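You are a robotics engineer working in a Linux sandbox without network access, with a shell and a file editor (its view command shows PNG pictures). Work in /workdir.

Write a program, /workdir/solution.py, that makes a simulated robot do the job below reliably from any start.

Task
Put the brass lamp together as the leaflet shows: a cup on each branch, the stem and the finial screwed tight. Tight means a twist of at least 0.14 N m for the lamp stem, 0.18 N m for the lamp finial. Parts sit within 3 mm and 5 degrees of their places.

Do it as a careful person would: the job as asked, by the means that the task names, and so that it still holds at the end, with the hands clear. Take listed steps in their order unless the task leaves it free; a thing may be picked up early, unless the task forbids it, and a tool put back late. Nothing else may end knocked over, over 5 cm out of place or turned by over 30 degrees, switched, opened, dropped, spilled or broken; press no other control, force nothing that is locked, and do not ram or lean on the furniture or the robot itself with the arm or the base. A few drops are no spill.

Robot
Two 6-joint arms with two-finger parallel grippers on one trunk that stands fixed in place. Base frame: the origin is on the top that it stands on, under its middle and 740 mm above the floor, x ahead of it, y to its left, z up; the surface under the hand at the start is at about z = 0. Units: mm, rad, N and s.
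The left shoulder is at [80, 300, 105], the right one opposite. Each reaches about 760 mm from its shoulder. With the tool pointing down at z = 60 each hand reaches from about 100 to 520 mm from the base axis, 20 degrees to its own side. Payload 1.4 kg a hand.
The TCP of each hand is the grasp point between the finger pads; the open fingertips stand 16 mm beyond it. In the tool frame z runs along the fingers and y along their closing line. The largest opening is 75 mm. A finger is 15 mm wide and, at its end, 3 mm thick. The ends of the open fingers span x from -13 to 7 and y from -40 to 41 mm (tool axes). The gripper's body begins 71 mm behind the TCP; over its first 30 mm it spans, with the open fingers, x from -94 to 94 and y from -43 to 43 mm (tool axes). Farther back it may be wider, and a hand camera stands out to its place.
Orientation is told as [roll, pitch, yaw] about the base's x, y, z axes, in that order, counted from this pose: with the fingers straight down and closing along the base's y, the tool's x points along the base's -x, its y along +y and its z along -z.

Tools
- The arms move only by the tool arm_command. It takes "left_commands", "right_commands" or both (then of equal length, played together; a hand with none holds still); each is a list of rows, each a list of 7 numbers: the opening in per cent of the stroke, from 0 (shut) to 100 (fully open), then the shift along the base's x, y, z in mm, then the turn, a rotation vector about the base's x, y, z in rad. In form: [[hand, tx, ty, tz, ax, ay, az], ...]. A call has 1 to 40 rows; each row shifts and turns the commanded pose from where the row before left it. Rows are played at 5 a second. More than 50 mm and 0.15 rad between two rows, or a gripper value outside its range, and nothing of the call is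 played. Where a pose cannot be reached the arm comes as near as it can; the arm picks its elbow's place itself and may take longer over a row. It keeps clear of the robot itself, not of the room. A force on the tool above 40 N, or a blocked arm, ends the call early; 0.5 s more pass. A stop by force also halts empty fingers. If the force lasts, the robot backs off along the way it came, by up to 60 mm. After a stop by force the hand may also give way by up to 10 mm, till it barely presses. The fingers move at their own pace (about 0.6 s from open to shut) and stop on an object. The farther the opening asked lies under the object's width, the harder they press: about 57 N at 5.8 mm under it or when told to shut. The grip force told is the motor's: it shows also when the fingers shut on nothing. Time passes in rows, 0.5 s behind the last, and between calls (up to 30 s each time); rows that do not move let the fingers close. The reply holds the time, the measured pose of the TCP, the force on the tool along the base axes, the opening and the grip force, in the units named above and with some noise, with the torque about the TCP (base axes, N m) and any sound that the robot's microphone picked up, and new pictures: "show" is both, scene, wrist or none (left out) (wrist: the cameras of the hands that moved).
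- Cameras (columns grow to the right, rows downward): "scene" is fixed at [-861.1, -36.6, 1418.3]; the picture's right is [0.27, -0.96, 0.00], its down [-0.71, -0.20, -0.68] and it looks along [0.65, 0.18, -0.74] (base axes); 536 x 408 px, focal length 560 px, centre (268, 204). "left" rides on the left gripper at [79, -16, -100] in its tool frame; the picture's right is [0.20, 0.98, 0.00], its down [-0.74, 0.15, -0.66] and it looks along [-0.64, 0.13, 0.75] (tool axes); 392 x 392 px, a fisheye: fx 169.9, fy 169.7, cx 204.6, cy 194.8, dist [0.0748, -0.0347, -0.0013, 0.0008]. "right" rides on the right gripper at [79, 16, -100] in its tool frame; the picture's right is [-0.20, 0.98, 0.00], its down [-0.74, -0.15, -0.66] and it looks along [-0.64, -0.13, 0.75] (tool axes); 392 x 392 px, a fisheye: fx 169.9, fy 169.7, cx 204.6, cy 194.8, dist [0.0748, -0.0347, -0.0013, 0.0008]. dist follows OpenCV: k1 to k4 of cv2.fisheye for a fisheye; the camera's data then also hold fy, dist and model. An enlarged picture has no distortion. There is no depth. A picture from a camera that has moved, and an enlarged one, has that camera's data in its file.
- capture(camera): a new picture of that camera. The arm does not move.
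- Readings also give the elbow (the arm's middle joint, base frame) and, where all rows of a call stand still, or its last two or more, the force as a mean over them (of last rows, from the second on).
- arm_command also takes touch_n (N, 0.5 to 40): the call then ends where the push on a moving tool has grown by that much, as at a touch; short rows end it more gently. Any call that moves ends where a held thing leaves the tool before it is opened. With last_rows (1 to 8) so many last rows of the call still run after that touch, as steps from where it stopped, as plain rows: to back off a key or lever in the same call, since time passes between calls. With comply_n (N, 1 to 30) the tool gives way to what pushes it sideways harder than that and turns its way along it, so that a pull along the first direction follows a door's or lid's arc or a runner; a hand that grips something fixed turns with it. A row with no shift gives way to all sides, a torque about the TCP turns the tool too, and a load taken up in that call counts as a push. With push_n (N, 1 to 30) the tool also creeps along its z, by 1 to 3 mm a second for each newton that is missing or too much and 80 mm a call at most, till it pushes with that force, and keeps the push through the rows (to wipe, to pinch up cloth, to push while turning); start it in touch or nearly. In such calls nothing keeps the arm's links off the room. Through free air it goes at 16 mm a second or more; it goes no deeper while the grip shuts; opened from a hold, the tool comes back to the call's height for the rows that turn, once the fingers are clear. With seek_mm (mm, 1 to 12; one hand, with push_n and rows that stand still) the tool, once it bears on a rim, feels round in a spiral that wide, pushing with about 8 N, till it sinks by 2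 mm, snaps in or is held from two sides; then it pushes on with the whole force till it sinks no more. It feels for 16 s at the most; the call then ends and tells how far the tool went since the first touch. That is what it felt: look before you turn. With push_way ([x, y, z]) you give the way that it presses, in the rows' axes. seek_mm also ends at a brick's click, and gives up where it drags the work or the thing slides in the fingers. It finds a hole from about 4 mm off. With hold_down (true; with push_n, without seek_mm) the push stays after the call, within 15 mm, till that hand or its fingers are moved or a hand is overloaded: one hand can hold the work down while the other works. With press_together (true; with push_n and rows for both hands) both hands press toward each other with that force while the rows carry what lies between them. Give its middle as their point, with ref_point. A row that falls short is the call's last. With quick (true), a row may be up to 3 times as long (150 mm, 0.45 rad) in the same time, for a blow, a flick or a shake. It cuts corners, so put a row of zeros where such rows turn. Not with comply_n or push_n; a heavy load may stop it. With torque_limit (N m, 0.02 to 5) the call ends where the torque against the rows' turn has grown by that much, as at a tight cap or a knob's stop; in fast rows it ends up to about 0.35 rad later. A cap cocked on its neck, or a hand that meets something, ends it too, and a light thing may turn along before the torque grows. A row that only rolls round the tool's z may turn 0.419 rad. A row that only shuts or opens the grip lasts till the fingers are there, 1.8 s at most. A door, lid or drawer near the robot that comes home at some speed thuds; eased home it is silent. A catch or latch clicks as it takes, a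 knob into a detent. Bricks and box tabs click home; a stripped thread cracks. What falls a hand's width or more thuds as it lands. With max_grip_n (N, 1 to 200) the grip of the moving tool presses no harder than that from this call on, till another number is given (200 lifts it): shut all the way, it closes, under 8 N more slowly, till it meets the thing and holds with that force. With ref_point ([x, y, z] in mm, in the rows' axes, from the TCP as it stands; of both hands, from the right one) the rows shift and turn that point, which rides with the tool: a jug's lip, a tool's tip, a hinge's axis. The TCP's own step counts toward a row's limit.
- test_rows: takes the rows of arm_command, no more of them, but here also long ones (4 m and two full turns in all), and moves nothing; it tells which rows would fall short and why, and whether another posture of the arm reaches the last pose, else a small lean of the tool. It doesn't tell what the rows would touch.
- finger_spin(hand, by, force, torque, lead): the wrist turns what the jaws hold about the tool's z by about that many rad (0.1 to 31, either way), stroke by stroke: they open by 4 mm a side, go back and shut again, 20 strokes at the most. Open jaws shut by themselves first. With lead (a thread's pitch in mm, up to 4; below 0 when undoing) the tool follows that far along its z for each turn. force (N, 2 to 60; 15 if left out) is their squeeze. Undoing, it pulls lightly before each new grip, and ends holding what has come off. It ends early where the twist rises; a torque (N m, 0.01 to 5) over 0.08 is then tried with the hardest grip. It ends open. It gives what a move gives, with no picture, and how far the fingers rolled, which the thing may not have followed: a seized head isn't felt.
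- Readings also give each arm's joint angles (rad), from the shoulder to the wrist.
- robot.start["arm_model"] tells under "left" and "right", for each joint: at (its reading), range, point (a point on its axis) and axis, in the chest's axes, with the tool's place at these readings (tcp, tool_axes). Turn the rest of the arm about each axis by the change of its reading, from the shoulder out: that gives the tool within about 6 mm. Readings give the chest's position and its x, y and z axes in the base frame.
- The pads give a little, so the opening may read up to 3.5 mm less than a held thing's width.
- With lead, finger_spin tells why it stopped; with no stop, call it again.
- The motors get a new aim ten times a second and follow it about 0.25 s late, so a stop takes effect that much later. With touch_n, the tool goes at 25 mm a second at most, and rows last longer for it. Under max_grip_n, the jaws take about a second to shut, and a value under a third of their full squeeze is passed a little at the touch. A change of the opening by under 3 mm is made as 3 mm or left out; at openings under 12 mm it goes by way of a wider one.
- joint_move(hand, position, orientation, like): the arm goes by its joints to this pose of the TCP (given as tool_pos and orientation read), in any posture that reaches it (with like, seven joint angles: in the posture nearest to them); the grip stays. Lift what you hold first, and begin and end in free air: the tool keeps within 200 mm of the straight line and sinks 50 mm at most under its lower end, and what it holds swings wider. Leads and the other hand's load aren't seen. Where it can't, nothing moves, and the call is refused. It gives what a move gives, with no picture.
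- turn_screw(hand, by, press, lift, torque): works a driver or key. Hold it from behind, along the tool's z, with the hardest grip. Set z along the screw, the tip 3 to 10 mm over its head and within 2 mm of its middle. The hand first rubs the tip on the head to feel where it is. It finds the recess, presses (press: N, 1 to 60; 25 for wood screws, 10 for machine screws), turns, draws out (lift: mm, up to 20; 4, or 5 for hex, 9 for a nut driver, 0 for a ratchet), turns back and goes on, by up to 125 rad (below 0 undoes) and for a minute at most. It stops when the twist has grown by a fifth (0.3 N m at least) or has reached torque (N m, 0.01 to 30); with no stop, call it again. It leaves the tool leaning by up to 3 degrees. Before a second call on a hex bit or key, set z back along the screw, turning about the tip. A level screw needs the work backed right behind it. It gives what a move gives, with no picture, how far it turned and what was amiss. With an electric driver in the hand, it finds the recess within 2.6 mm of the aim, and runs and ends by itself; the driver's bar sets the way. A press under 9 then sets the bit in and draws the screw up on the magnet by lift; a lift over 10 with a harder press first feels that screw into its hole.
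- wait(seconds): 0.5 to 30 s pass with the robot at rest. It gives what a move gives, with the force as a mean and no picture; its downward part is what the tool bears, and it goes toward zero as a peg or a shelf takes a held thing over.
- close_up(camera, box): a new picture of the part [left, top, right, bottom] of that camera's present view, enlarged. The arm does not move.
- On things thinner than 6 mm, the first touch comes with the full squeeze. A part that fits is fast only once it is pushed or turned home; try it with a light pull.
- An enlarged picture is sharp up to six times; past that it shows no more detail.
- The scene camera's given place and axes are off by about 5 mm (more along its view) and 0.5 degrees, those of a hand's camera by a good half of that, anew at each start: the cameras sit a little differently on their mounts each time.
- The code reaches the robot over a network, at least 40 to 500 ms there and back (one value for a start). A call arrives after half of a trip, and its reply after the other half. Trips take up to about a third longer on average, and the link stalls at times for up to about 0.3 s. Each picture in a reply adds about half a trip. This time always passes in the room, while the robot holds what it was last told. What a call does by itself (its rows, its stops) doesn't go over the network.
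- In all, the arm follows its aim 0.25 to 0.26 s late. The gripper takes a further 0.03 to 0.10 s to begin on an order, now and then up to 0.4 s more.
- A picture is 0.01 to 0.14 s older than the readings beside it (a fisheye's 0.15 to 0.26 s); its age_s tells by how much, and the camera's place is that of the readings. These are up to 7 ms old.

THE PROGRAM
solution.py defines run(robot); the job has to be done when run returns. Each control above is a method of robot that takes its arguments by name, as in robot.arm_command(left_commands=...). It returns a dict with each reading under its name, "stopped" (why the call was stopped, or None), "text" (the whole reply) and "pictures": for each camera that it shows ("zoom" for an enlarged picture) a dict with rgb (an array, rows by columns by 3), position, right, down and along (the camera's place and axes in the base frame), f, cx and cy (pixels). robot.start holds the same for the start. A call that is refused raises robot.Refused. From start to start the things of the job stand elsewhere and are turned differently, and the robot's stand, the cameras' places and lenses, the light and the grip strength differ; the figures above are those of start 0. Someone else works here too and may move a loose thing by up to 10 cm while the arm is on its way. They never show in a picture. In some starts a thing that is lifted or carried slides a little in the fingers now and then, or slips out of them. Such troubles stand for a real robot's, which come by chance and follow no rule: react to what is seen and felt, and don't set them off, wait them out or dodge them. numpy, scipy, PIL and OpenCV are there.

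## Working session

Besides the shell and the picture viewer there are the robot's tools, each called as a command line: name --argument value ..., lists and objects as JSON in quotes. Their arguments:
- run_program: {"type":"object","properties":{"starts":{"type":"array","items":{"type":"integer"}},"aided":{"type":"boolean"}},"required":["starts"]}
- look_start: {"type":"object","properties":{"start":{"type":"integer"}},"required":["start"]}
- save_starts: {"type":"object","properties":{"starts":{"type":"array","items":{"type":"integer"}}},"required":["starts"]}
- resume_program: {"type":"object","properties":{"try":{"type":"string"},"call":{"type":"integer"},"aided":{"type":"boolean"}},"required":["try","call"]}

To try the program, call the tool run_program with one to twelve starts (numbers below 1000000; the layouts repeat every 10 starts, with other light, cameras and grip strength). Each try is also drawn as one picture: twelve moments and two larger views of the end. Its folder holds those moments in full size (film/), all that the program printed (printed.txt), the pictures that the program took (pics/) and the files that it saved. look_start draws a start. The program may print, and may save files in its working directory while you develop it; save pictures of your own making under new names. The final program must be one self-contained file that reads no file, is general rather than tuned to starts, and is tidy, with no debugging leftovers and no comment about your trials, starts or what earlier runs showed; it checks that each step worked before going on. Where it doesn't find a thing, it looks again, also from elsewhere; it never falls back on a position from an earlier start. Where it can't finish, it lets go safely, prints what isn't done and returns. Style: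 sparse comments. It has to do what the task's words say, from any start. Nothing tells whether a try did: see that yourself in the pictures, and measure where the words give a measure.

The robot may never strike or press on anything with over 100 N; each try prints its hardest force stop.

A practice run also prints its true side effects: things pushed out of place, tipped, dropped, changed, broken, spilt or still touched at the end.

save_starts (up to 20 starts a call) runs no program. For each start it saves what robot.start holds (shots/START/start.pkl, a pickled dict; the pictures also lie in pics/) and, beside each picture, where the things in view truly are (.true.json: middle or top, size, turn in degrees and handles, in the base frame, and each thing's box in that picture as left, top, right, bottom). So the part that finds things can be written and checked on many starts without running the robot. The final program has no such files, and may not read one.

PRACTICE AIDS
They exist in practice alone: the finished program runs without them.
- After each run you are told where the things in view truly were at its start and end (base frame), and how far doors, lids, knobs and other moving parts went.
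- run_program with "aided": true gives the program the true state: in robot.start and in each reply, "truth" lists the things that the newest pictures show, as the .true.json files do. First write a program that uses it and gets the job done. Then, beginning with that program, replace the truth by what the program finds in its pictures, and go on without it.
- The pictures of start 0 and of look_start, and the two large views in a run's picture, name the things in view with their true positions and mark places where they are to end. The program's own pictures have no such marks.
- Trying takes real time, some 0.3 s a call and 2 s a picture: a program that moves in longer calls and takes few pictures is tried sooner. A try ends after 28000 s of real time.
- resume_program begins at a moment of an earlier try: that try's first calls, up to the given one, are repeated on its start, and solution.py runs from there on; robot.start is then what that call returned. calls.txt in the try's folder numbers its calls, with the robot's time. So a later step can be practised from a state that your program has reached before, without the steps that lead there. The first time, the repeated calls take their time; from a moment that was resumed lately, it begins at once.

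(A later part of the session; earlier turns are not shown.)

```bash
cd /workdir/src; cat l_find*
```

```text
# ---------------------------------------------------------------- finding things

COUNTS = dict(foot=1, branch=5, cup=5, stem=1, dish=1, spacer=1, bowl=1, finial=1, rack=1, can=1)
YAWS = dict(foot=np.arange(0, 72, 12), branch=np.arange(0, 360, 7.5), stem=np.arange(0, 360, 7.5), rack=np.arange(0, 360, 5))


def colours(view):
    """Masks of the brass (with all else that is yellow), the wood, the table and the can's lemon yellow."""
    level = np.log(cv2.GaussianBlur(view.rgb.astype(np.float32), (0, 0), 1) + 10)
    red, yellow = level[..., 0] - level[..., 1], level[..., 1] - level[..., 2]
    glint = (level[..., 0] > 5.5) & (yellow > .15)
    brass = ((yellow > .5) | glint) & (red > -.03)
    dull = ~brass & (red > .22) & (yellow > -.15)
    hue = cv2.GaussianBlur(yellow - .4 * red, (0, 0), 1.5)
    wood = dull & (hue > np.percentile(np.r_[hue[dull], -.1], 30) + .09)
    cast = np.clip(np.median(np.r_[red[dull & ~wood], np.full(200, .45)]) - .45, -.1, .1)
    return brass, wood, dull & ~wood, (yellow > .7) & (red - .8 * cast < .235 * yellow) & (level[..., 0] < 5.45)


def morph(mask, how, size):
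    return cv2.morphologyEx(mask.astype(np.uint8), how, cv2.getStructuringElement(cv2.MORPH_ELLIPSE, (size, size))) > 0


def on_level(view, camera, pixels, z):
    """Where the rays of these pixels meet the height z."""
    rays = view.rays(pixels) @ camera[:3, :3].T
    return camera[:3, 3] + rays * (z - camera[2, 3]) / np.minimum(rays[..., 2:], -.02)


def covered(world, view, camera, things):
    """The pixels that the robot, the leaflet or these things take up."""
    mask, back = np.zeros((view.h, view.w), np.uint8), inv(camera)
    solids = [apply(t.T, (CAN_BERTH if t.kind == 'can' else t.shape).faces) for t in things]
    solids += [apply(world.leaflet.T, LEAFLET.faces)] if world.leaflet else []
    for face in apply(back, np.concatenate(solids + [np.zeros((0, 3, 3))])):
        if face[:, 2].min() > 10:
            cv2.fillConvexPoly(mask, np.clip(view.project(face), -9999, 9999).round().astype(np.int32), 1)
    balls = moved(back, np.vstack([arm.balls(arm.q, arm.width) for arm in world.arms.values()] + [MAST]))
    balls = balls[(balls[:, 2] > balls[:, 3] + 25)]
    robot = np.zeros_like(mask)
    for u, r in zip(np.clip(view.project(balls[:, :3]), -9999, 9999), view.f * balls[:, 3] / balls[:, 2]):
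        cv2.circle(robot, tuple(u.round().astype(int)), int(r), 1, -1)
    return mask > 0, robot > 0


def find_table(world):
    """Finds the table's outline by its colour; returns points all over its top."""
    count, labels, stats, _ = cv2.connectedComponentsWithStats(morph(colours(world.view)[2], cv2.MORPH_OPEN, 5).astype(np.uint8))
    pixels = np.argwhere(np.isin(labels, [k for k in range(1, count) if stats[k, 4] > 250]))[:, ::-1]
    ground = on_level(world.view, world.camera.T, pixels, 0)[:, :2]
    ground = np.vstack([np.unique(np.round(ground[norm(ground) < 1500] / 8), axis=0) * 8, 50 * SPINS[:, :2, 0]])
    world.edges = ConvexHull(ground).equations
    return ground


def find_leaflet(world, table):
    """Finds the leaflet, which leans near the table's back edge, by its bright outline and its print; then the wall."""
    view, camera = world.view, world.camera.T
    darkest = view.rgb.min(2).astype(np.float32)
    paper = cv2.morphologyEx(darkest, cv2.MORPH_CLOSE, np.ones((5, 5), np.uint8))
    robot = covered(world, view, camera, [])[1]
    ink = (darkest < .8 * paper) & (paper > .7 * np.percentile(paper, 97)) & ~robot
    maps = np.dstack([np.log(cv2.GaussianBlur(paper, (0, 0), .7) + 10), np.minimum(cv2.GaussianBlur(ink * np.float32(12), (0, 0), 5), 1)])
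    maps[robot] = np.nan
    up, steps = unit(LEAN), np.linspace(.07, .93, 7)
    rim = [(420 * (s - .5) * EY + end * LEAN, out) for s in steps for end, out in ((0, -up), (1, up))]
    rim += [(210 * side * EY + s * LEAN, side * EY) for s in steps for side in (-1, 1)]
    rim, out = np.array(rim).transpose(1, 0, 2)
    most = np.where(out[:, 2] < 0, 1., .4)
    best = np.array([500., 0, 0])
    for spans, step, turn, band in (((18, 26, 18), 20, 5, 20), ((5, 5, 4), 8, 2, 10), ((4, 4, 4), 2.5, .6, 5)):
        grid = best + np.stack(np.meshgrid(*[np.arange(-n, n + 1) for n in spans]), -1).reshape(-1, 3) * [step, step, turn * DEG]
        scores = np.zeros(len(grid))
        for a in np.unique(grid[:, 2]):
            which, way = grid[:, 2] == a, rz(a)[:2, 0]
            points = np.array([rim - band * out, rim + band * out, .6 * rim + .2 * LEAN]) @ rz(a).T + grid[which, None, None] * [1, 1, 0]
            u = view.project(apply(inv(camera), points)).reshape(which.sum(), -1, 2).astype(np.float32)
            seen = cv2.remap(maps, u, None, cv2.INTER_NEAREST, borderValue=(np.nan, np.nan)).reshape(-1, 3, len(rim), 2)
            outline = np.nan_to_num(np.clip(seen[:, 0, :, 0] - seen[:, 1, :, 0], -most, most), nan=.04).mean(1)
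            behind = (table @ way).max() - grid[which, :2] @ way
            scores[which] = outline + .5 * np.nan_to_num(seen[:, 2, :, 1] - .6, nan=.1).mean(1) - np.maximum(behind - 330, 0) / 300
        best = grid[np.argmax(scores)]
    trace('leaflet', best / [1, 1, DEG], scores.max())
    if scores.max() < .2:
        return
    T = pose(rz(best[2]), best * [1, 1, 0])
    world.leaflet = Frame(world.belief, None, T, spread((30, 30, .1), (.1, .1, 3)))
    world.belief.measure(world.camera, world.leaflet, inv(camera) @ T, np.linalg.inv(spread((3, 3, 50), (5, 5, 1))))
    turns = best[2] + np.arange(-10, 10, .5) * DEG
    along = [table @ np.c_[rz(a)[:2, :2], -rz(a)[:2, :2]] for a in turns]
    k = np.argmax([(d > d.max(0) - 20).sum() for d in along])
    wall = pose(rz(turns[k])) @ shift(max(along[k][:, 0].max(), best[:2] @ rz(turns[k])[:2, 0] + LEAN[0] + 20))
    world.wall = Frame(world.belief, world.leaflet, inv(T) @ wall, spread(0, 0))


def find_can(world, arm, view):
    """Looks for the tall can in a hand's wide picture, since an arm may hide it from the scene camera."""
    camera, (_, _, table, lemon) = arm.camera.T, colours(view)
    blind = (covered(world, view, camera, [])[1] | (cv2.blur(view.rgb.max(2), (5, 5)) < 12)) & ~lemon
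    spots = camera[:3, 3] * [1, 1, 0] + np.stack(np.meshgrid(*[np.arange(-450, 450, 6.)] * 2, [0.]), -1).reshape(-1, 3)
    side = unit(np.cross(spots - camera[:3, 3], EZ))[:, None]
    heights = np.linspace(12, 180, 9)[:, None] * EZ
    arc = [np.cos(a) * np.cross(side, EZ) + np.sin(a) * side for a in (-.8, -.4, 0, .4, .8)]

    def share(mask, offsets):
        u = view.project(apply(inv(camera), spots[:, None] + np.concatenate(offsets, 1))).astype(np.float32)
        seen = cv2.remap(np.where(blind, np.nan, mask).astype(np.float32), u, None, cv2.INTER_NEAREST, borderValue=np.nan)
        return np.nansum(seen, 1) / ((~np.isnan(seen)).sum(1) + .1 * seen.shape[1])

    body = share(lemon, [heights + d * side for d in (-22, -8, 8, 22)]) - share(lemon, [heights + d * side for d in (-38, 38)])
    base = share(table, [38 * way for way in arc]) - share(table, [20 * way for way in arc])
    scores = body + 2.5 * np.clip(body, 0, .3) * base
    trace('can', arm.side, spots[scores.argmax(), :2].round(), scores.max().round(2))
    if scores.max() > .55:
        can = Thing(world.belief, 'can', shift(*spots[scores.argmax()]), spread((15, 15, 0), 0))
        can.trust = scores.max() / 2
        world.things.append(can)


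def guesses(view, camera, blob, ground, kinds):
    """Poses of parts whose outline covers a blob and spares the bare ground, the best first."""
    centre = np.argwhere(blob).mean(0)[::-1]
    back, found = inv(camera), []
    scale = min(apply(back, on_level(view, camera, centre, 15))[2] / view.f / (3. if 'rack' in kinds else 1.6), 1)
    blob, ground = (cv2.resize(m.astype(np.float32), None, fx=scale, fy=scale, interpolation=cv2.INTER_AREA) for m in (blob, ground))
    rows, columns = np.nonzero(blob > .3)
    low, high = np.array([columns.min(), rows.min()]), np.array([columns.max(), rows.max()]) + 1
    pad = 170
    inside, around = np.pad(1.15 * blob - .85 * ground - .15, pad, constant_values=-.15), np.pad(-blob, pad)
    for kind in kinds:
        for way, rest in enumerate(RESTS[kind]):
            height = apply(rest, SHAPES[kind].middle)[2]
            spot = on_level(view, camera, centre, height) * [1, 1, 0]
            for yaw in YAWS.get(kind, np.arange(0, 360, 15)) if kind in ('foot', 'branch', 'rack') or abs(rest[2, 2]) < .9 else [0]:
                T = pose(rz(yaw * DEG), spot) @ rest
                u = (view.project(apply(back @ T, SURFACE[kind])) + .5) * scale - .5
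                corner = u.min(0).round().astype(int) - 3
                u = (u - corner).round().astype(int)
                if u.max() > 2 * pad - 10:
                    continue
                shape = np.zeros(u.max(0)[::-1] + 4, np.uint8)
                shape[u[:, 1], u[:, 0]] = 1
                shape = cv2.morphologyEx(shape, cv2.MORPH_CLOSE, np.ones((2, 2), np.uint8)).astype(np.float32)
                area, size = shape.sum(), np.array(shape.shape[::-1])
                if not .3 < blob.sum() / area < 12:
                    break
                ring = cv2.dilate(shape, np.ones((5, 5), np.uint8)) - shape
                a = np.maximum(np.minimum(low, high - size) - 5 + pad, 0)
                b = np.maximum(high, low + size) + 5 + pad
                score = sum(cv2.matchTemplate(image[a[1]:b[1], a[0]:b[0]], kernel / kernel.sum(), cv2.TM_CCORR)
                            for image, kernel in ((inside, shape), (around, ring)))
                _, top, _, at = cv2.minMaxLoc(score)
                place = on_level(view, camera, centre + (a - pad + at - corner) / scale, height) * [1, 1, 0]
                found.append((top + .25 * min(area / blob.sum(), 1), kind, way, yaw, shift(*place - spot) @ T))
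    chosen = []
    for guess in sorted(found, key=lambda g: -g[0]):
        alike = [c for _, c in chosen if c[1:3] == guess[1:3]]
        if len(alike) < 6 and (guess[1] == 'foot' or all(abs(wrap((c[3] - guess[3]) * DEG)) > .25 for c in alike)):
            chosen.append((guess[0] - .07 * np.sqrt(len(alike)), guess))
    return [c for _, c in sorted(chosen, key=lambda c: -c[0])[:13] if c[0] > max(chosen[0][0] - .3, .25)]


def on_rack(world, thing):
    racks = [t for t in world.things if t.kind == 'rack' and thing.kind in JOINTS]
    return any((np.abs(apply(inv(t.T) @ thing.T, SURFACE[thing.kind])[:, :2]) < [108, 58]).all(1).any() for t in racks)


def identify(world, arm, view, blob, ground, kinds):
    """Adds the thing that explains a blob best, if any does."""
    camera = (arm or world).camera
    back, fits = inv(camera.T), []
    others = [(t.shape, back @ t.T) for t in world.things]
    others.append((Balls(np.vstack([a.balls(a.q, a.width) for a in world.arms.values()] + [MAST])), back))

    def tried(score, kind, way, T, propped=False):
        sight = np.r_[inv(back @ T)[:3, 3], 0, 0, 0]
        cov = about(SHAPES[kind], T, spread(4, 8) if propped else spread((3, 3, .5), (1, 1, 5))) + np.outer(sight, sight) * .01 ** 2
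        found = fit(view, SHAPES[kind], back @ T, cov, others, 1, False)
        flat = pose(rz(rotvec((camera.T @ found.T)[:3, :3] @ T[:3, :3].T)[2])) @ T
        middle = apply(flat, SHAPES[kind].middle)
        flat = shift(*on_level(view, camera.T, view.project(apply(found.T, SHAPES[kind].middle)), middle[2]) - middle) @ flat
        shown = found.count / max(len(visible_edges(view, SHAPES[kind], found.T)[0]), SHAPES[kind].radius)
        merit = found.quality + .3 * score - .1 * propped - .08 * (way > 0 and kind not in ('stem', 'finial')) - max(.6 - shown, 0)
        fits.append((merit, found, score, kind, way, flat, propped))
        return flat

    for score, kind, way, _, T in guesses(view, camera.T, blob, ground, kinds):
        tried(score, kind, way, T)
    for _, found, score, kind, way, T, _ in sorted(fits, key=lambda f: -f[0])[:3]:
        if found.quality < .6 and kind in JOINTS:
            tried(score, kind, way, tried(score, kind, way, T, True))
    most = max([f[1].quality * f[1].count for f in fits] + [1])
    fits = sorted([(f[0] + .15 * (f[1].quality * f[1].count / most - 1), *f[1:]) for f in fits], key=lambda f: -f[0])
    trace('identify', world, arm, view, fits)
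    if not fits or fits[0][0] < .62:
        return
    merit, found, _, kind, _, flat, propped = fits[0]
    thing = Thing(world.belief, kind, camera.T @ found.T if propped else flat, spread(.15, .25))
    thing.propped = propped or on_rack(world, thing)
    thing.loosen(about(thing.shape, thing.T, spread((25, 25, 10 * thing.propped), (6 * thing.propped, 6 * thing.propped, 8))))
    world.belief.measure(camera, thing, found.T, np.linalg.inv(spread(1 + .008 * norm(found.T[:3, 3]), 4)))
    world.things.append(thing)
    thing.trust = merit
    world.study(arm, view, thing)
    for other in [t for t in world.things if not t.propped and not t.parent and on_rack(world, t)]:
        other.propped = True
        other.loosen(other.freedom(4, 6))


def unexplained(world, arm, view):
    """Blobs of wood or brass on the table that no known thing accounts for: (mask, bare ground, kinds)."""
    camera = (arm or world).camera.T
    brass, wood, table, lemon = colours(view)
    known, robot = covered(world, view, camera, [t for t in world.things if t.kind != 'rack'])
    grain = norm(on_level(view, camera, np.array([view.w, view.h]) / 2, 0) - camera[:3, 3]) / view.f
    size = int(np.clip(4 / grain, 1, 9)) * 2 + 1
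    known = morph(known, cv2.MORPH_DILATE, size)
    brass = morph(brass, cv2.MORPH_CLOSE, size) & ~known
    jobs = [(brass, (wood | table) & ~brass, [k for k in COUNTS if k != 'rack'], 110)]
    if not any(t.kind == 'rack' for t in world.things):
        plank = morph(morph(wood & ~morph(brass | known, cv2.MORPH_DILATE, size), cv2.MORPH_OPEN, size), cv2.MORPH_CLOSE, 4 * size + 1)
        jobs.insert(0, (plank, table & ~plank, ['rack'], 4000))
    blobs = []
    for mask, ground, kinds, least in jobs:
        count, labels, stats, centres = cv2.connectedComponentsWithStats(mask.astype(np.uint8))
        for k in 1 + np.argsort(-stats[1:, 4]):
            place, blob = on_level(view, camera, centres[k], 15), labels == k
            if stats[k, 4] * (norm(place - camera[:3, 3]) / view.f) ** 2 > least and norm(place) < 1150:
                if ground[morph(blob, cv2.MORPH_DILATE, 2 * size + 1) & ~blob].mean() > .2:
                    blobs.append((blob, ground, ['can'] if lemon[blob].mean() > .6 else kinds))
    return blobs


def scan(world, arm, view):
    """Identifies what a picture shows that is not known yet, each blob in a close-up of its own."""
    camera, done = (arm or world).camera, []
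    for _ in range(25):
        places = [(on_level(view, camera.T, np.argwhere(b)[::7, ::-1], 10), kinds) for b, _, kinds in unexplained(world, arm, view)]
        places = [(p, kinds) for p, kinds in places if all(norm(p.mean(0) - d) > 10 for d in done)]
        if not places:
            break
        points, kinds = places[0]
        done.append(points.mean(0))
        close = world.enlarge(arm, np.vstack([points + 18 * step for step in (EX, -EX, EY, -EY)]))
        u = close.project(apply(inv(camera.T), points)).astype(int)
        u = u[close.inside(u)]
        blobs = [b for b in unexplained(world, arm, close) if b[2] == kinds and b[0][u[:, 1], u[:, 0]].sum() > .15 * len(u)]
        if blobs:
            identify(world, arm, close, *blobs[0])
    for kind, count in COUNTS.items():
        for thing in sorted((t for t in world.things if t.kind == kind), key=lambda t: -t.trust - 9 * bool(t.parent))[count:]:
            world.things.remove(thing)


def scan_scene(world, kinds=COUNTS):
    for x in np.linspace(0, .62, 3):
        for y in np.linspace(0, .62, 3):
            box = np.array([x, y, x + .38, y + .38]) * np.tile([world.view.w, world.view.h], 2)
            if missing(world, kinds):
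                scan(world, None, View(world.robot.close_up(camera='scene', box=box.tolist())['pictures']['zoom']))


def scan_round(world, arm, place):
    ring = place * [1, 1, 0] + 150 * SPINS[::3, :3, 0]
    scan(world, arm, world.enlarge(arm, ring, 0))


def missing(world, kinds):
    return [kind for kind in kinds if sum(t.kind == kind for t in world.things) < COUNTS[kind]]


def search(world, kinds):
    """Looks for missing things: where one was last seen, with the scene camera, then all over with the hands."""
    ready = [arm for arm in world.arms.values() if arm.calibrated and not arm.held]
    near = world.focus if world.last_seen is None else world.last_seen
    for arm in ready:
        if norm(arm.T[:3, 3] - near) < 200:
            scan_round(world, arm, near)
    scan_scene(world, kinds)
    grid = np.stack(np.meshgrid(np.arange(-100, 850, 170.), np.arange(-700, 800, 170.), [10.]), -1).reshape(-1, 3)
    grid = grid[world.margin(grid) > -120]
    places = [near * [1, 1, 0]] * 2 + sorted(grid, key=lambda p: norm(p - near))
    for n, place in enumerate(places):
        if not missing(world, kinds):
            return True
        arm = min(world.arms.values(), key=lambda a: norm(a.base.T[:3, 3] - place) - 330 * a.calibrated)
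        if 130 < norm(arm.base.T[:2, 3] - place[:2]) < 800 and not arm.held:
            make_room(world, arm, place)
            q = viewpoints(world, arm, place, (260, 440), 25 if arm.calibrated else 45, 100 if norm(place - world.focus) < 400 else 205)
            steep = arm.frames(q)[:, 6, 2, :3] @ arm.mount[:3, 2]
            if go_to_any(world, arm, q[np.argsort(2 * steep + .3 * norm(q - arm.q) * (n != 1))]):
                scan_round(world, arm, place)
                if n % 6 == 1:
                    scan_scene(world, kinds)
    return not missing(world, kinds)


def inspect(world, thing, least=.42):
    """Tells whether the scene camera or, from up to two sides, a hand's camera sees a thing."""
    if world.look(None, thing, least=least + .1)[0]:
        return True
    for arm in [a for a in world.arms.values() if a.calibrated and not a.held and norm(a.base.T[:3, 3] - thing.middle) < 650][:1]:
        make_room(world, arm, thing.middle)
        for far in (0, 1):
            q = viewpoints(world, arm, thing.middle, (170, 300), 25, 80)
            if go_to_any(world, arm, q[np.argsort(np.abs(norm(q - arm.q) - far))]) and world.look(arm, thing, least=least)[0]:
                return True
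    return False


def follow_foot(world):
    """Finds the foot anew with the scene camera, in case it has been pushed; its parts ride along."""
    foot, before = world.foot, world.belief.P.copy()
    for mm, degrees in ((1, 1), (8, 6), (45, 12)):
        foot.loosen(foot.freedom(mm, degrees))
        if world.look(None, foot, least=.5)[0]:
            return world.look(None, foot)[0]
    world.belief.P = before
    return False


def review(world):
    """Checks that there is brass wherever a part should be; drops those that are gone and looks for them."""
    view = world.view = View(world.robot.capture(camera='scene')['pictures']['scene'])
    brass = morph(colours(view)[0], cv2.MORPH_DILATE, 3)
    robot, gone = morph(covered(world, view, world.camera.T, [])[1], cv2.MORPH_DILATE, 7), []
    for thing in [t for t in world.things if t.kind not in ('rack', 'can') and t not in world.held]:
        u = view.project(apply(inv(world.camera.T) @ thing.T, SURFACE[thing.kind])).round().astype(int)
        x, y = u[view.inside(u)].T
        shown = brass[y, x][~robot[y, x]]
        if len(shown) > .6 * len(u) and shown.mean() < (.7 if thing.kind == 'foot' else .4):
            trace('doubt', thing.kind, thing.middle.round(), shown.mean())
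            if thing.seat or thing is world.foot:
                follow_foot(world)
            thing.loosen(thing.freedom(*((.3, .5) if thing.seat else (3, 4))))
            if not (inspect(world, thing) if thing.seat else world.look(None, thing)[0]) and not thing.bears:
                world.forget(thing)
                gone.append(thing.kind)
    scan_scene(world, gone)


def audit(world):
    """Fits each part that could have been knocked off the lamp in a new picture; drops those that are gone."""
    world.shaken = False
    fitted = [t for kind in (*TIGHT, 'cup', 'branch') for t in world.things if t.seat and t.kind == kind]
    if fitted:
        follow_foot(world)
    for thing in (t for t in fitted if not t.bears):
        thing.loosen(thing.freedom(.3, .5))
        if not inspect(world, thing):
            world.forget(thing)
        elif thing.kind not in TIGHT and not thing.seat.holds(thing, .5):
            thing.seat.part = thing.seat = None
        trace('audit', thing.kind, thing.middle.round(), thing in world.things, thing.seat and np.round(thing.seat.offset(thing), 2))


def found_on(world, seat):
    """Tells whether a part that was lost has come to rest on this seat."""
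    thing = Thing(world.belief, seat.kind, seat.T, spread(0, 0))
    thing.reset(seat.host, seat.local @ shift(z=seat.bite), spread((.5, .5, 1.5), 1))
    world.things.append(thing)
    if inspect(world, thing, .52) and seat.holds(thing, seat.bite):
        thing.seat, seat.part = seat, thing
    else:
        world.things.remove(thing)
    return bool(seat.part)


def survey(world):
    """Lifts the hands out of the scene camera's view and finds the things."""
    for arm in world.arms.values():
        find_can(world, arm, arm.view)
        arm.play(arm.course([np.r_[arm.q[0], FOLDED[0]]]), rest=1)
        find_can(world, arm, View(world.robot.capture(camera=arm.side)['pictures'][arm.side]))
    for again in range(3):
        world.view = View(world.robot.capture(camera='scene')['pictures']['scene'])
        if not world.leaflet:
            find_leaflet(world, find_table(world))
        if not again:
            park(world, world.arms['left'])
        scan_scene(world)
        if world.leaflet and world.foot:
            break
        park(world, world.arms['left' if again else 'right'], .6)
```

```bash
cd /workdir/src; cat k_plan* m_main*
```

```text
# ---------------------------------------------------------------- what to do with a part

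def finished_lamp(world):
    """Points on the parts that are not yet on the lamp, at their places."""
    return [apply(T, SURFACE[kind][::3]) for kind, T in lamp_poses(world.foot.T)]


def room_at(world, thing, places):
    """How much free table a thing would have round it at these places."""
    taken = [apply(t.T, SURFACE[t.kind][::7]) for t in world.things if t is not thing] + world.props + finished_lamp(world)
    taken += [MAST[:, :3]] + [apply(arm.told_base, PLINTH[:, :3]) + d * EX for arm in world.arms.values() for d in (-40, 0, 40)]
    return np.minimum(cKDTree(np.vstack(taken)[:, :2]).query(places[:, :2])[0], world.margin(places)) - thing.shape.radius


def remoteness(arm, places):
    """How far places lie outside the ring in which an arm works best."""
    return np.maximum(np.abs(norm(places[:, :2] - arm.base.T[:2, 3]) - 330) - 50, 0)


def spots(world, thing, arms):
    """Free places on the table that suit these arms, the best first."""
    grid = np.stack(np.meshgrid(np.arange(60, 640, 20.), np.arange(-600, 600, 20.), [0.]), -1).reshape(-1, 3)
    room = room_at(world, thing, grid)
    score = np.minimum(room, 70) - .25 * sum(remoteness(arm, grid) for arm in arms)
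    chosen = []
    for k in np.argsort(-score):
        if room[k] > 15 and all(norm(grid[k] - p) > 70 for p in chosen) and len(chosen) < 6:
            chosen.append(grid[k])
    return chosen


def lying_at(kind, spot, ways):
    """Poses of a part at rest on a spot."""
    for rest in RESTS[kind][:ways]:
        for a in range(0, 360, 30) if kind == 'branch' or abs(rest[2, 2]) < .9 else [0]:
            yield pose(rz(a * DEG), spot) @ rest


def tipping_at(kind, spot):
    """Poses over a spot from which an upturned part falls onto its side or upright."""
    for drop in (0, 15, 30):
        for tilt in dict(cup=(100, 110), dish=(45, 70)).get(kind, ()):
            for a in range(0, 360, 30):
                R, shape = rz(a * DEG) @ ry(tilt * DEG), SHAPES[kind]
                yield pose(R, spot + np.r_[-(R @ shape.middle)[:2], drop - (shape.hull @ R[2]).min()])


def dropping_at(arm, spot):
    """Poses over a spot, as low as can be, in which a hand may let go of what it holds."""
    hand = hand_balls(arm.width + PLAY, arm.mount[:3, 3])
    for pitch in np.arange(0, 70, 15) * DEG:
        for roll in np.arange(-90, 91, 30) * DEG:
            tool = pose(rz(heading(spot - arm.base.T[:3, 3])) @ ry(-pitch) @ rz(roll) @ DOWN)
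            T, balls = tool @ arm.held.local, moved(tool, hand)
            lowest = min(apply(T, arm.held.shape.hull)[:, 2].min(), (balls[:, 2] - balls[:, 3]).min() - 4)
            yield shift(*spot[:2] - apply(T, arm.held.shape.middle)[:2], -lowest) @ T


class Options:
    """The carries that are open to a thing, from where it is now."""

    def __init__(self, world, thing):
        self.world, self.thing, self.grasps = world, thing, GRASPS[thing.kind]
        self.holder = thing.parent if thing.parent in world.arms.values() else None
        self.spaces = {arm: Space(world, arm, [thing, world.other(arm)]) for arm in world.arms.values()}
        if self.holder:
            self.here = {self.holder: InHand(self.holder)}
        else:
            self.here = {arm: Stop(space, self.grasps, thing.T, thing.lift, True) for arm, space in self.spaces.items()}
            self.here = {arm: stop for arm, stop in self.here.items() if stop.feasible()}

    def toll(self, arm):
        return 0 if arm.calibrated else 7

    def to(self, T, rise, least=-20.):
        """The best carry to the pose T."""
        legs = [Leg(stop, Stop(self.spaces[arm], stop.grasps, T, rise), least + self.toll(arm)) for arm, stop in self.here.items()]
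        return max(filter(None, legs), key=lambda leg: leg.score - self.toll(leg.arm), default=None)

    def by_table(self, seats, least):
        """The best carry to a spot from which the thing can go on to a seat later."""
        world, kind, best = self.world, self.thing.kind, None
        later = {arm: Space(world, arm, [self.thing, world.other(arm)], finished_lamp(world)[:5 if kind == 'branch' else None])
                 for arm in self.spaces}
        for arm in sorted(self.spaces, key=lambda a: norm(a.base.T[:3, 3] - world.foot.middle)):
            ends = [Stop(self.spaces[arm], self.grasps, seat.T, seat.depth + 16) for seat in seats]
            for giver in sorted(self.here, key=lambda a: a is not arm):
                for spot in spots(world, self.thing, {arm, giver}):
                    for T in lying_at(kind, spot, 2 if kind in ('stem', 'finial') else 1):
                        start = Stop(later[arm], self.grasps, T, 25)
                        onward = max(Leg(start, end, least + self.toll(arm)).score for end in ends) - self.toll(arm)
                        leg = self.to(T, 16, least - 8) if onward > least + .1 else None
                        if leg:
                            best, least = leg, min(onward, leg.score + 8 - self.toll(leg.arm))
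                    if best and least > 12:
                        return best
        return best

    def nearer(self):
        """Any carry that leaves the thing in a handier place, as upright as can be."""
        world, thing = self.world, self.thing
        fitter = min(world.arms.values(), key=lambda a: norm(a.base.T[:3, 3] - world.focus))
        places = [spot for arm in self.here for arms in ({arm, fitter}, {arm}) for spot in spots(world, thing, arms)[:2]]
        poses = [T for spot in np.unique(places, axis=0) for T in lying_at(thing.kind, spot, 3)]
        if thing.T[2, 2] < -.7 or self.holder:
            poses += [T for spot in places[-2:] for T in tipping_at(thing.kind, spot)]
        rank = [-round(T[2, 2], 1) + .03 * apply(T, thing.shape.hull)[:, 2].min() + .01 * world.rng.random() for T in poses]
        poses = [poses[k] for k in np.argsort(rank)]
        if self.holder:
            drops = [T for spot in places[-2:] for T in dropping_at(self.holder, spot)]
            poses += sorted(drops, key=lambda T: apply(T, thing.shape.hull)[:, 2].min() - 5 * T[2, 2])
        return next(filter(None, (self.to(T, 16) for T in poses)), None)


def carry(world, thing, leg, seat=None):
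    """Takes a thing to its seat or, without one, to the table."""
    arm, near = leg.arm, leg.second.tools[leg.g, leg.j]
    trace('carry', arm.side, thing.kind, thing.middle.round(), 'to', leg.second.T[:3, 3].round(), bool(seat), round(leg.score, 1), leg.first.grasps.width[leg.g])
    if prepare(world, arm):
        return
    make_room(world, arm, thing.middle, near[:3, 3])
    if not arm.held:
        pick(world, leg, thing)
    if seat:
        insert(world, arm, seat, near)
    else:
        put_down(world, arm, leg.second.T, near)


def rake_stroke(world, arm, thing, pull):
    """The tool's poses for the stroke of the shut fingers that best takes a thing along this way, or None."""
    space, points = Space(world, arm, [thing, world.other(arm)]), apply(thing.T, SURFACE[thing.kind])
    centre, space.shy = points.mean(0) * [1, 1, 0], -8
    line = pose(rz(heading(-pull)), centre)
    points = apply(inv(line), points)
    points = points[np.abs(points[:, 1]) < 16]
    hand = hand_balls(0, arm.mount[:3, 3]) - [5, 0, 16, 0]
    fingers, places, strokes = hand[hand[:, 2] > -40], np.arange(points[:, 0].min(), points[:, 0].max() + 28, 3), []
    ahead = heading(centre - arm.base.T[:3, 3]) - heading(-pull)
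    leans = [(0, tilt) for tilt in range(36, 84, 3)] + [(yaw, tilt) for yaw in (-60, -30, 0, 30, 60) for tilt in (-52, -40, -20, 0, 25, 50)]
    for R in [rz(ahead + yaw * DEG) @ ry(-tilt * DEG) @ rz(roll * DEG) @ DOWN for yaw, tilt in leans for roll in range(-105, 106, 15)]:
        tools = line @ np.array([pose(R, x * EX + 15 * EZ - R @ [5, 0, 16]) for x in places])
        if leeway(arm.joints(tools[::6], 0)).max() < -.3:
            continue
        balls, whole = moved(pose(R), fingers), moved(pose(R), hand)
        k, n = np.nonzero(np.abs(balls[:, 1:2] - points[:, 1]) < balls[:, 3:] + .8)
        room = (balls[k, 3] + .8) ** 2 - (balls[k, 1] - points[n, 1]) ** 2 - (balls[k, 0] - points[n, 0] + places[:, None]) ** 2
        resting_on = np.where(room > 0, np.sqrt(np.abs(room)) + points[n, 2] - balls[k, 2], 0).max(1, initial=0)
        height = np.maximum(resting_on - 3, 4 - (whole[:, 2] - whole[:, 3]).min())
        catch = np.maximum.accumulate(resting_on) - height
        tools[:, 2, 3] += height - 15
        ok = (catch > 3.5) & (leeway(arm.joints(tools, 0)) > -.1)
        strokes += zip((np.minimum(catch, 14) - .05 * places - 2 * np.maximum(resting_on - height, 0) / 3)[ok], tools[ok])
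    strokes.sort(key=lambda stroke: -stroke[0])
    tools = np.array([T for _, T in strokes]).reshape(-1, 4, 4)
    ways = np.array([raised(tools, 28)] + [shift(*d * pull) @ tools for d in (0, 25, 50, 75)])
    q = arm.joints(ways, 2)
    usable = np.flatnonzero(leeway(q).min(0) > .02)
    for some in np.array_split(usable[::1 + len(usable) // 2000], 40):
        for step in (1, 0, 2, 3, 4):
            some = some[space.clearance(q[step, some], 0, far=6) > 4] if len(some) else some
        if len(some):
            trace('rake', tools[some[0]], strokes[some[0]][0], arm.side, round(heading(pull) / DEG))
            return ways[:, some[0]]


def plan_rake(world, thing):
    """The arm and the stroke that take a thing toward the handiest place."""
    arms = sorted(world.arms.values(), key=lambda a: norm(a.base.T[:3, 3] - thing.middle))
    pulls = SPINS[::3, :3, 0] @ rz(heading(arms[0].base.T[:3, 3] - thing.middle)).T
    ends = thing.middle + 60 * pulls
    scores = .3 * np.minimum(room_at(world, thing, ends), 50) + .3 * np.minimum(norm(ends - world.foot.T[:3, 3]), 200) - remoteness(arms[0], ends)
    scores -= sum(25 * (pulls @ pull > .95) for place, pull in world.raked if norm(place - thing.middle) < 10)
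    fixed = Space(world, arms[0], [t for t in world.things if t.kind in JOINTS and not t.seat] + arms)
    free = [fixed.gap(moved(shift(*d * pulls[k] + 3 * EZ) @ thing.T, CARGO[thing.kind])) for k in range(len(pulls)) for d in (30, 45, 60)]
    free = (np.reshape(free, (len(pulls), -1)).min(1) > 3) & (world.margin(ends) > 40)
    for pull in pulls[free][np.argsort(-scores[free])[:8]]:
        for arm in arms:
            way = rake_stroke(world, arm, thing, pull)
            if way is not None:
                return arm, way, pull
    thing.moves += 1
    raise Trouble(f'the {thing.kind} is out of reach')


def rake(world, thing):
    """Sweeps a thing out of a place where it cannot be pinched."""
    (arm, way, pull), before = plan_rake(world, thing), thing.T
    if prepare(world, arm):
        return
    world.raked.append((thing.middle, pull))
    make_room(world, arm, thing.middle)
    arm.opening = 0
    travel(world, arm, arm.joints(way[0], 2))
    if sight(world, arm, thing):
        if thing.moved_from(before) > 4:
            return world.raked.pop()
        way = shift(*thing.middle - apply(before, thing.shape.middle)) @ way
        arm.glide(way[1], mm=3, trust=0, rest=2)
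        arm.glide(*way[2:], mm=3, trust=0, rest=3)
        arm.glide(raised(way[-1], 45), rest=3)
    world.forget(thing)
    search(world, [thing.kind])
# ---------------------------------------------------------------- the job

TIGHT = dict(stem=.14, finial=.18)
PITCH = 1.25
# kind: its host, its poses on the host, the depth of the fit, the height where a thread bites
JOINTS = dict(
    branch=('foot', [pose(rz(k * 72 * DEG)) @ shift(30, 0, 87) for k in range(5)], 20, 0),
    cup=('branch', [shift(76.3, 0, 37.1)], 12.1, 0),
    stem=('foot', [shift(z=109)], 10, 3.4),
    dish=('stem', [shift(z=75.7)], 63.1, 0),
    spacer=('stem', [shift(z=85.7)], 53.1, 0),
    bowl=('stem', [shift(z=107.7)], 31.1, 0),
    finial=('stem', [shift(z=129.8)], 9, 6.8),
)


def lamp_poses(foot):
    poses = [('foot', foot)]
    for kind, (host, places, _, _) in JOINTS.items():
        poses += [(kind, T @ place) for name, T in list(poses) if name == host for place in places]
    return poses[1:]


def seats_of(world, kind):
    host, places, depth, bite = JOINTS[kind]
    hosts = [t for t in world.things if t.kind == host and (t.seat or t is world.foot)]
    return [t.seats.setdefault((kind, k), Seat(kind, t, place, depth, bite)) for t in hosts for k, place in enumerate(places)]


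def loose(world, kind):
    return [t for t in world.things if t.kind == kind and not t.seat]


def advance(world, kind, seats):
    """Makes the next carry toward filling these empty seats."""
    things = world.held or loose(world, kind)
    options = [Options(world, thing) for thing in things]
    if things[0].kind != kind or world.held and world.setbacks > 1:
        return relocate(world, options[0])
    legs = [[o.to(seat.T, seat.depth + 16) for seat in seats] for o in options]
    scores = np.array([[leg.score - o.toll(leg.arm) if leg else -30 for leg in row] for o, row in zip(options, legs)])
    pairs = zip(*linear_sum_assignment(np.clip(scores, 0, 20) + .01 * scores, maximize=True))
    # a part that lies on its side needs the most room at its seat
    i, j = max(pairs, key=lambda p: scores[p] + 20 * (scores[p] >= 16 and things[p[0]].T[2, 2] < .9))
    trace('scores', scores.round().tolist())
    if scores[i, j] < 16 - 10 * things[i].moves:
        i = max(range(len(things)), key=lambda k: bool(options[k].here) + .001 * scores[k].max() - .1 * things[k].moves)
        j = np.argmax(scores[i])
        detour = options[i].by_table(seats, max(scores[i, j] + 4, -10))
        if detour:
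            return carry(world, things[i], detour)
    if legs[i][j]:
        return carry(world, things[i], legs[i][j], seats[j])
    relocate(world, options[i])


def relocate(world, options):
    if leg := options.here and options.nearer():
        carry(world, options.thing, leg)
    elif options.holder:
        raise Trouble(f'no place for the {options.thing.kind}')
    else:
        rake(world, options.thing)


def hemmed_in(world):
    """The loose things that no hand could take once the lamp has grown."""
    lamp = finished_lamp(world)
    for thing in [t for kind in JOINTS for t in loose(world, kind)]:
        others = [t for t in world.things if t.kind in JOINTS and not t.seat] + list(world.arms.values())
        stops = (Stop(Space(world, arm, others, lamp[:5 if thing.kind == 'branch' else None]), GRASPS[thing.kind], thing.T, 25, True)
                 for arm in world.arms.values())
        thing.handy = thing.handy or thing.moves > 0 or any(stop.feasible(-3) for stop in stops)
    found = [t for kind in JOINTS for t in loose(world, kind) if not t.handy]
    return sorted(found, key=lambda t: norm(t.middle[:2] - world.foot.middle[:2]))


def clear_round_foot(world):
    """Moves one thing that the lamp would hem in; tells whether there was one."""
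    for thing in world.held or hemmed_in(world):
        options = Options(world, thing)
        seats = [Seat(thing.kind, world.table, T, JOINTS[kind][2]) for kind, T in lamp_poses(world.foot.T) if kind == thing.kind]
        leg = options.by_table(seats[:2], -10)
        if leg:
            carry(world, thing, leg)
        else:
            relocate(world, options)
        return True
    return False


def tighten(world, seat):
    thing = seat.part
    choices = [(stroke_grasp(world, arm, thing), arm) for arm in world.arms.values()]
    (score, *grasp), arm = max(choices, key=lambda c: c[0][0] + 7 * c[1].calibrated)
    if score == -np.inf:
        raise Trouble(f'no hand can turn the {thing.kind}')
    if not prepare(world, arm):
        screw(world, arm, thing, *grasp)
        seat.done = True


def regain(world, kind, seats):
    """Looks for a missing part, on the table and on these empty seats."""
    near = [seat for seat in seats if world.last_seen is not None and norm(seat.T[:2, 3] - world.last_seen[:2]) < 50]
    found = any(found_on(world, seat) for seat in near) or search(world, [kind]) or any(found_on(world, seat) for seat in seats)
    world.last_seen = None
    if not found:
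        world.setbacks += 3
        raise Trouble(f'a {kind} is not to be found')


def next_step(world):
    """Does the next thing that the lamp lacks; tells whether there was one."""
    for kind in JOINTS:
        seats = seats_of(world, kind)
        empty = [seat for seat in seats if not seat.part]
        if len(loose(world, kind)) < len(empty) and (world.last_seen is not None or not loose(world, kind)):
            regain(world, kind, empty)
            return True
        if empty:
            advance(world, kind, empty)
            return True
        if kind in TIGHT and not seats[0].done:
            tighten(world, seats[0])
            return True
    return False


def recover(world):
    """Takes stock after a step has failed, and opens hands that hold nothing."""
    reply = world.robot.wait(seconds=1.5)
    world.shaken |= bool(world.held)
    for arm in world.arms.values():
        arm.note(reply)
        if arm.held and not arm.still_holds():
            world.forget(arm.held)
            world.attempt = None
            arm.hold(None)
        if not arm.held and (arm.opening == 0 or abs(arm.width - arm.opening) > 4):
            arm.open(arm.width + PLAY)
        if arm.held:
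            way = np.array([raised(arm.T, height) for height in range(0, 96, 6)])
            q = arm.joints(way)
            way, q = way[leeway(q) > 0], q[leeway(q) > 0]
            if len(q) and (k := np.argmax(Space(world, arm).clearance(q, arm.width, cargo_of(arm.held, arm.held.local)) > 9)):
                arm.glide(*way[:k + 1], mm=4, rest=1)
    if world.attempt is not None:
        world.failed = world.failed[-7:] + [world.attempt]


def keep_at(world, step, most):
    """Repeats a step until it has nothing left to do, or fails time after time."""
    world.setbacks = 0
    for _ in range(most):
        world.attempt = None
        try:
            review(world)
            if not (world.foot or search(world, ['foot'])):
                return
            if world.shaken and not world.held:
                audit(world)
            if not step(world):
                return
            world.setbacks = 0
        except (Trouble, world.robot.Refused) as trouble:
            print('Trouble:', trouble)
            recover(world)
            world.setbacks += 1
            if world.setbacks > 9:
                return


def get_ready(world):
    """Calibrates the arm that is nearer to the foot; tells whether that was due."""
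    return prepare(world, min(world.arms.values(), key=lambda a: norm(a.base.T[:3, 3] - world.foot.middle)))


def withdraw(world):
    """Sets down what is still held and folds both arms away."""
    for arm in world.arms.values():
        for _ in range(3):
            try:
                if arm.held:
                    relocate(world, Options(world, arm.held))
            except Trouble:
                recover(world)
        if arm.held:
            space, cargo = Space(world, arm), cargo_of(arm.held, arm.held.local)
            way = np.array([raised(arm.T, -d) for d in np.arange(0, arm.T[2, 3], 4)])
            arm.glide(*way[:max(1, np.argmin(np.r_[space.clearance(arm.joints(way), arm.width, cargo) > 2, False]))], mm=4)
            world.forget(arm.held)
            let_go(arm)
        park(world, arm)


def lacking(world):
    notes = []
    for kind in JOINTS:
        seats = seats_of(world, kind)
        count = sum(bool(seat.part) for seat in seats)
        if count < COUNTS[kind]:
            notes.append(f'{COUNTS[kind] - count} x {kind} not fitted')
        elif kind in TIGHT and not seats[0].done:
            notes.append(f'{kind} not tight')
    return notes


def assemble(world):
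    """Builds the lamp, looks it over with the arms folded away, and mends what is amiss."""
    for most in (110, 30, 20):
        keep_at(world, next_step, most)
        withdraw(world)
        keep_at(world, audit, 3)
        world.failed = []
        if not (world.foot and lacking(world)):
            break
    withdraw(world)


def run(robot):
    world = World(robot)
    survey(world)
    keep_at(world, get_ready, 4)
    if world.foot:
        search(world, [*JOINTS, 'rack'])
        keep_at(world, clear_round_foot, 20)
        assemble(world)
    notes = lacking(world)
    print('Not done: ' + ', '.join(notes) + '.' if notes else 'The lamp is assembled.')
```

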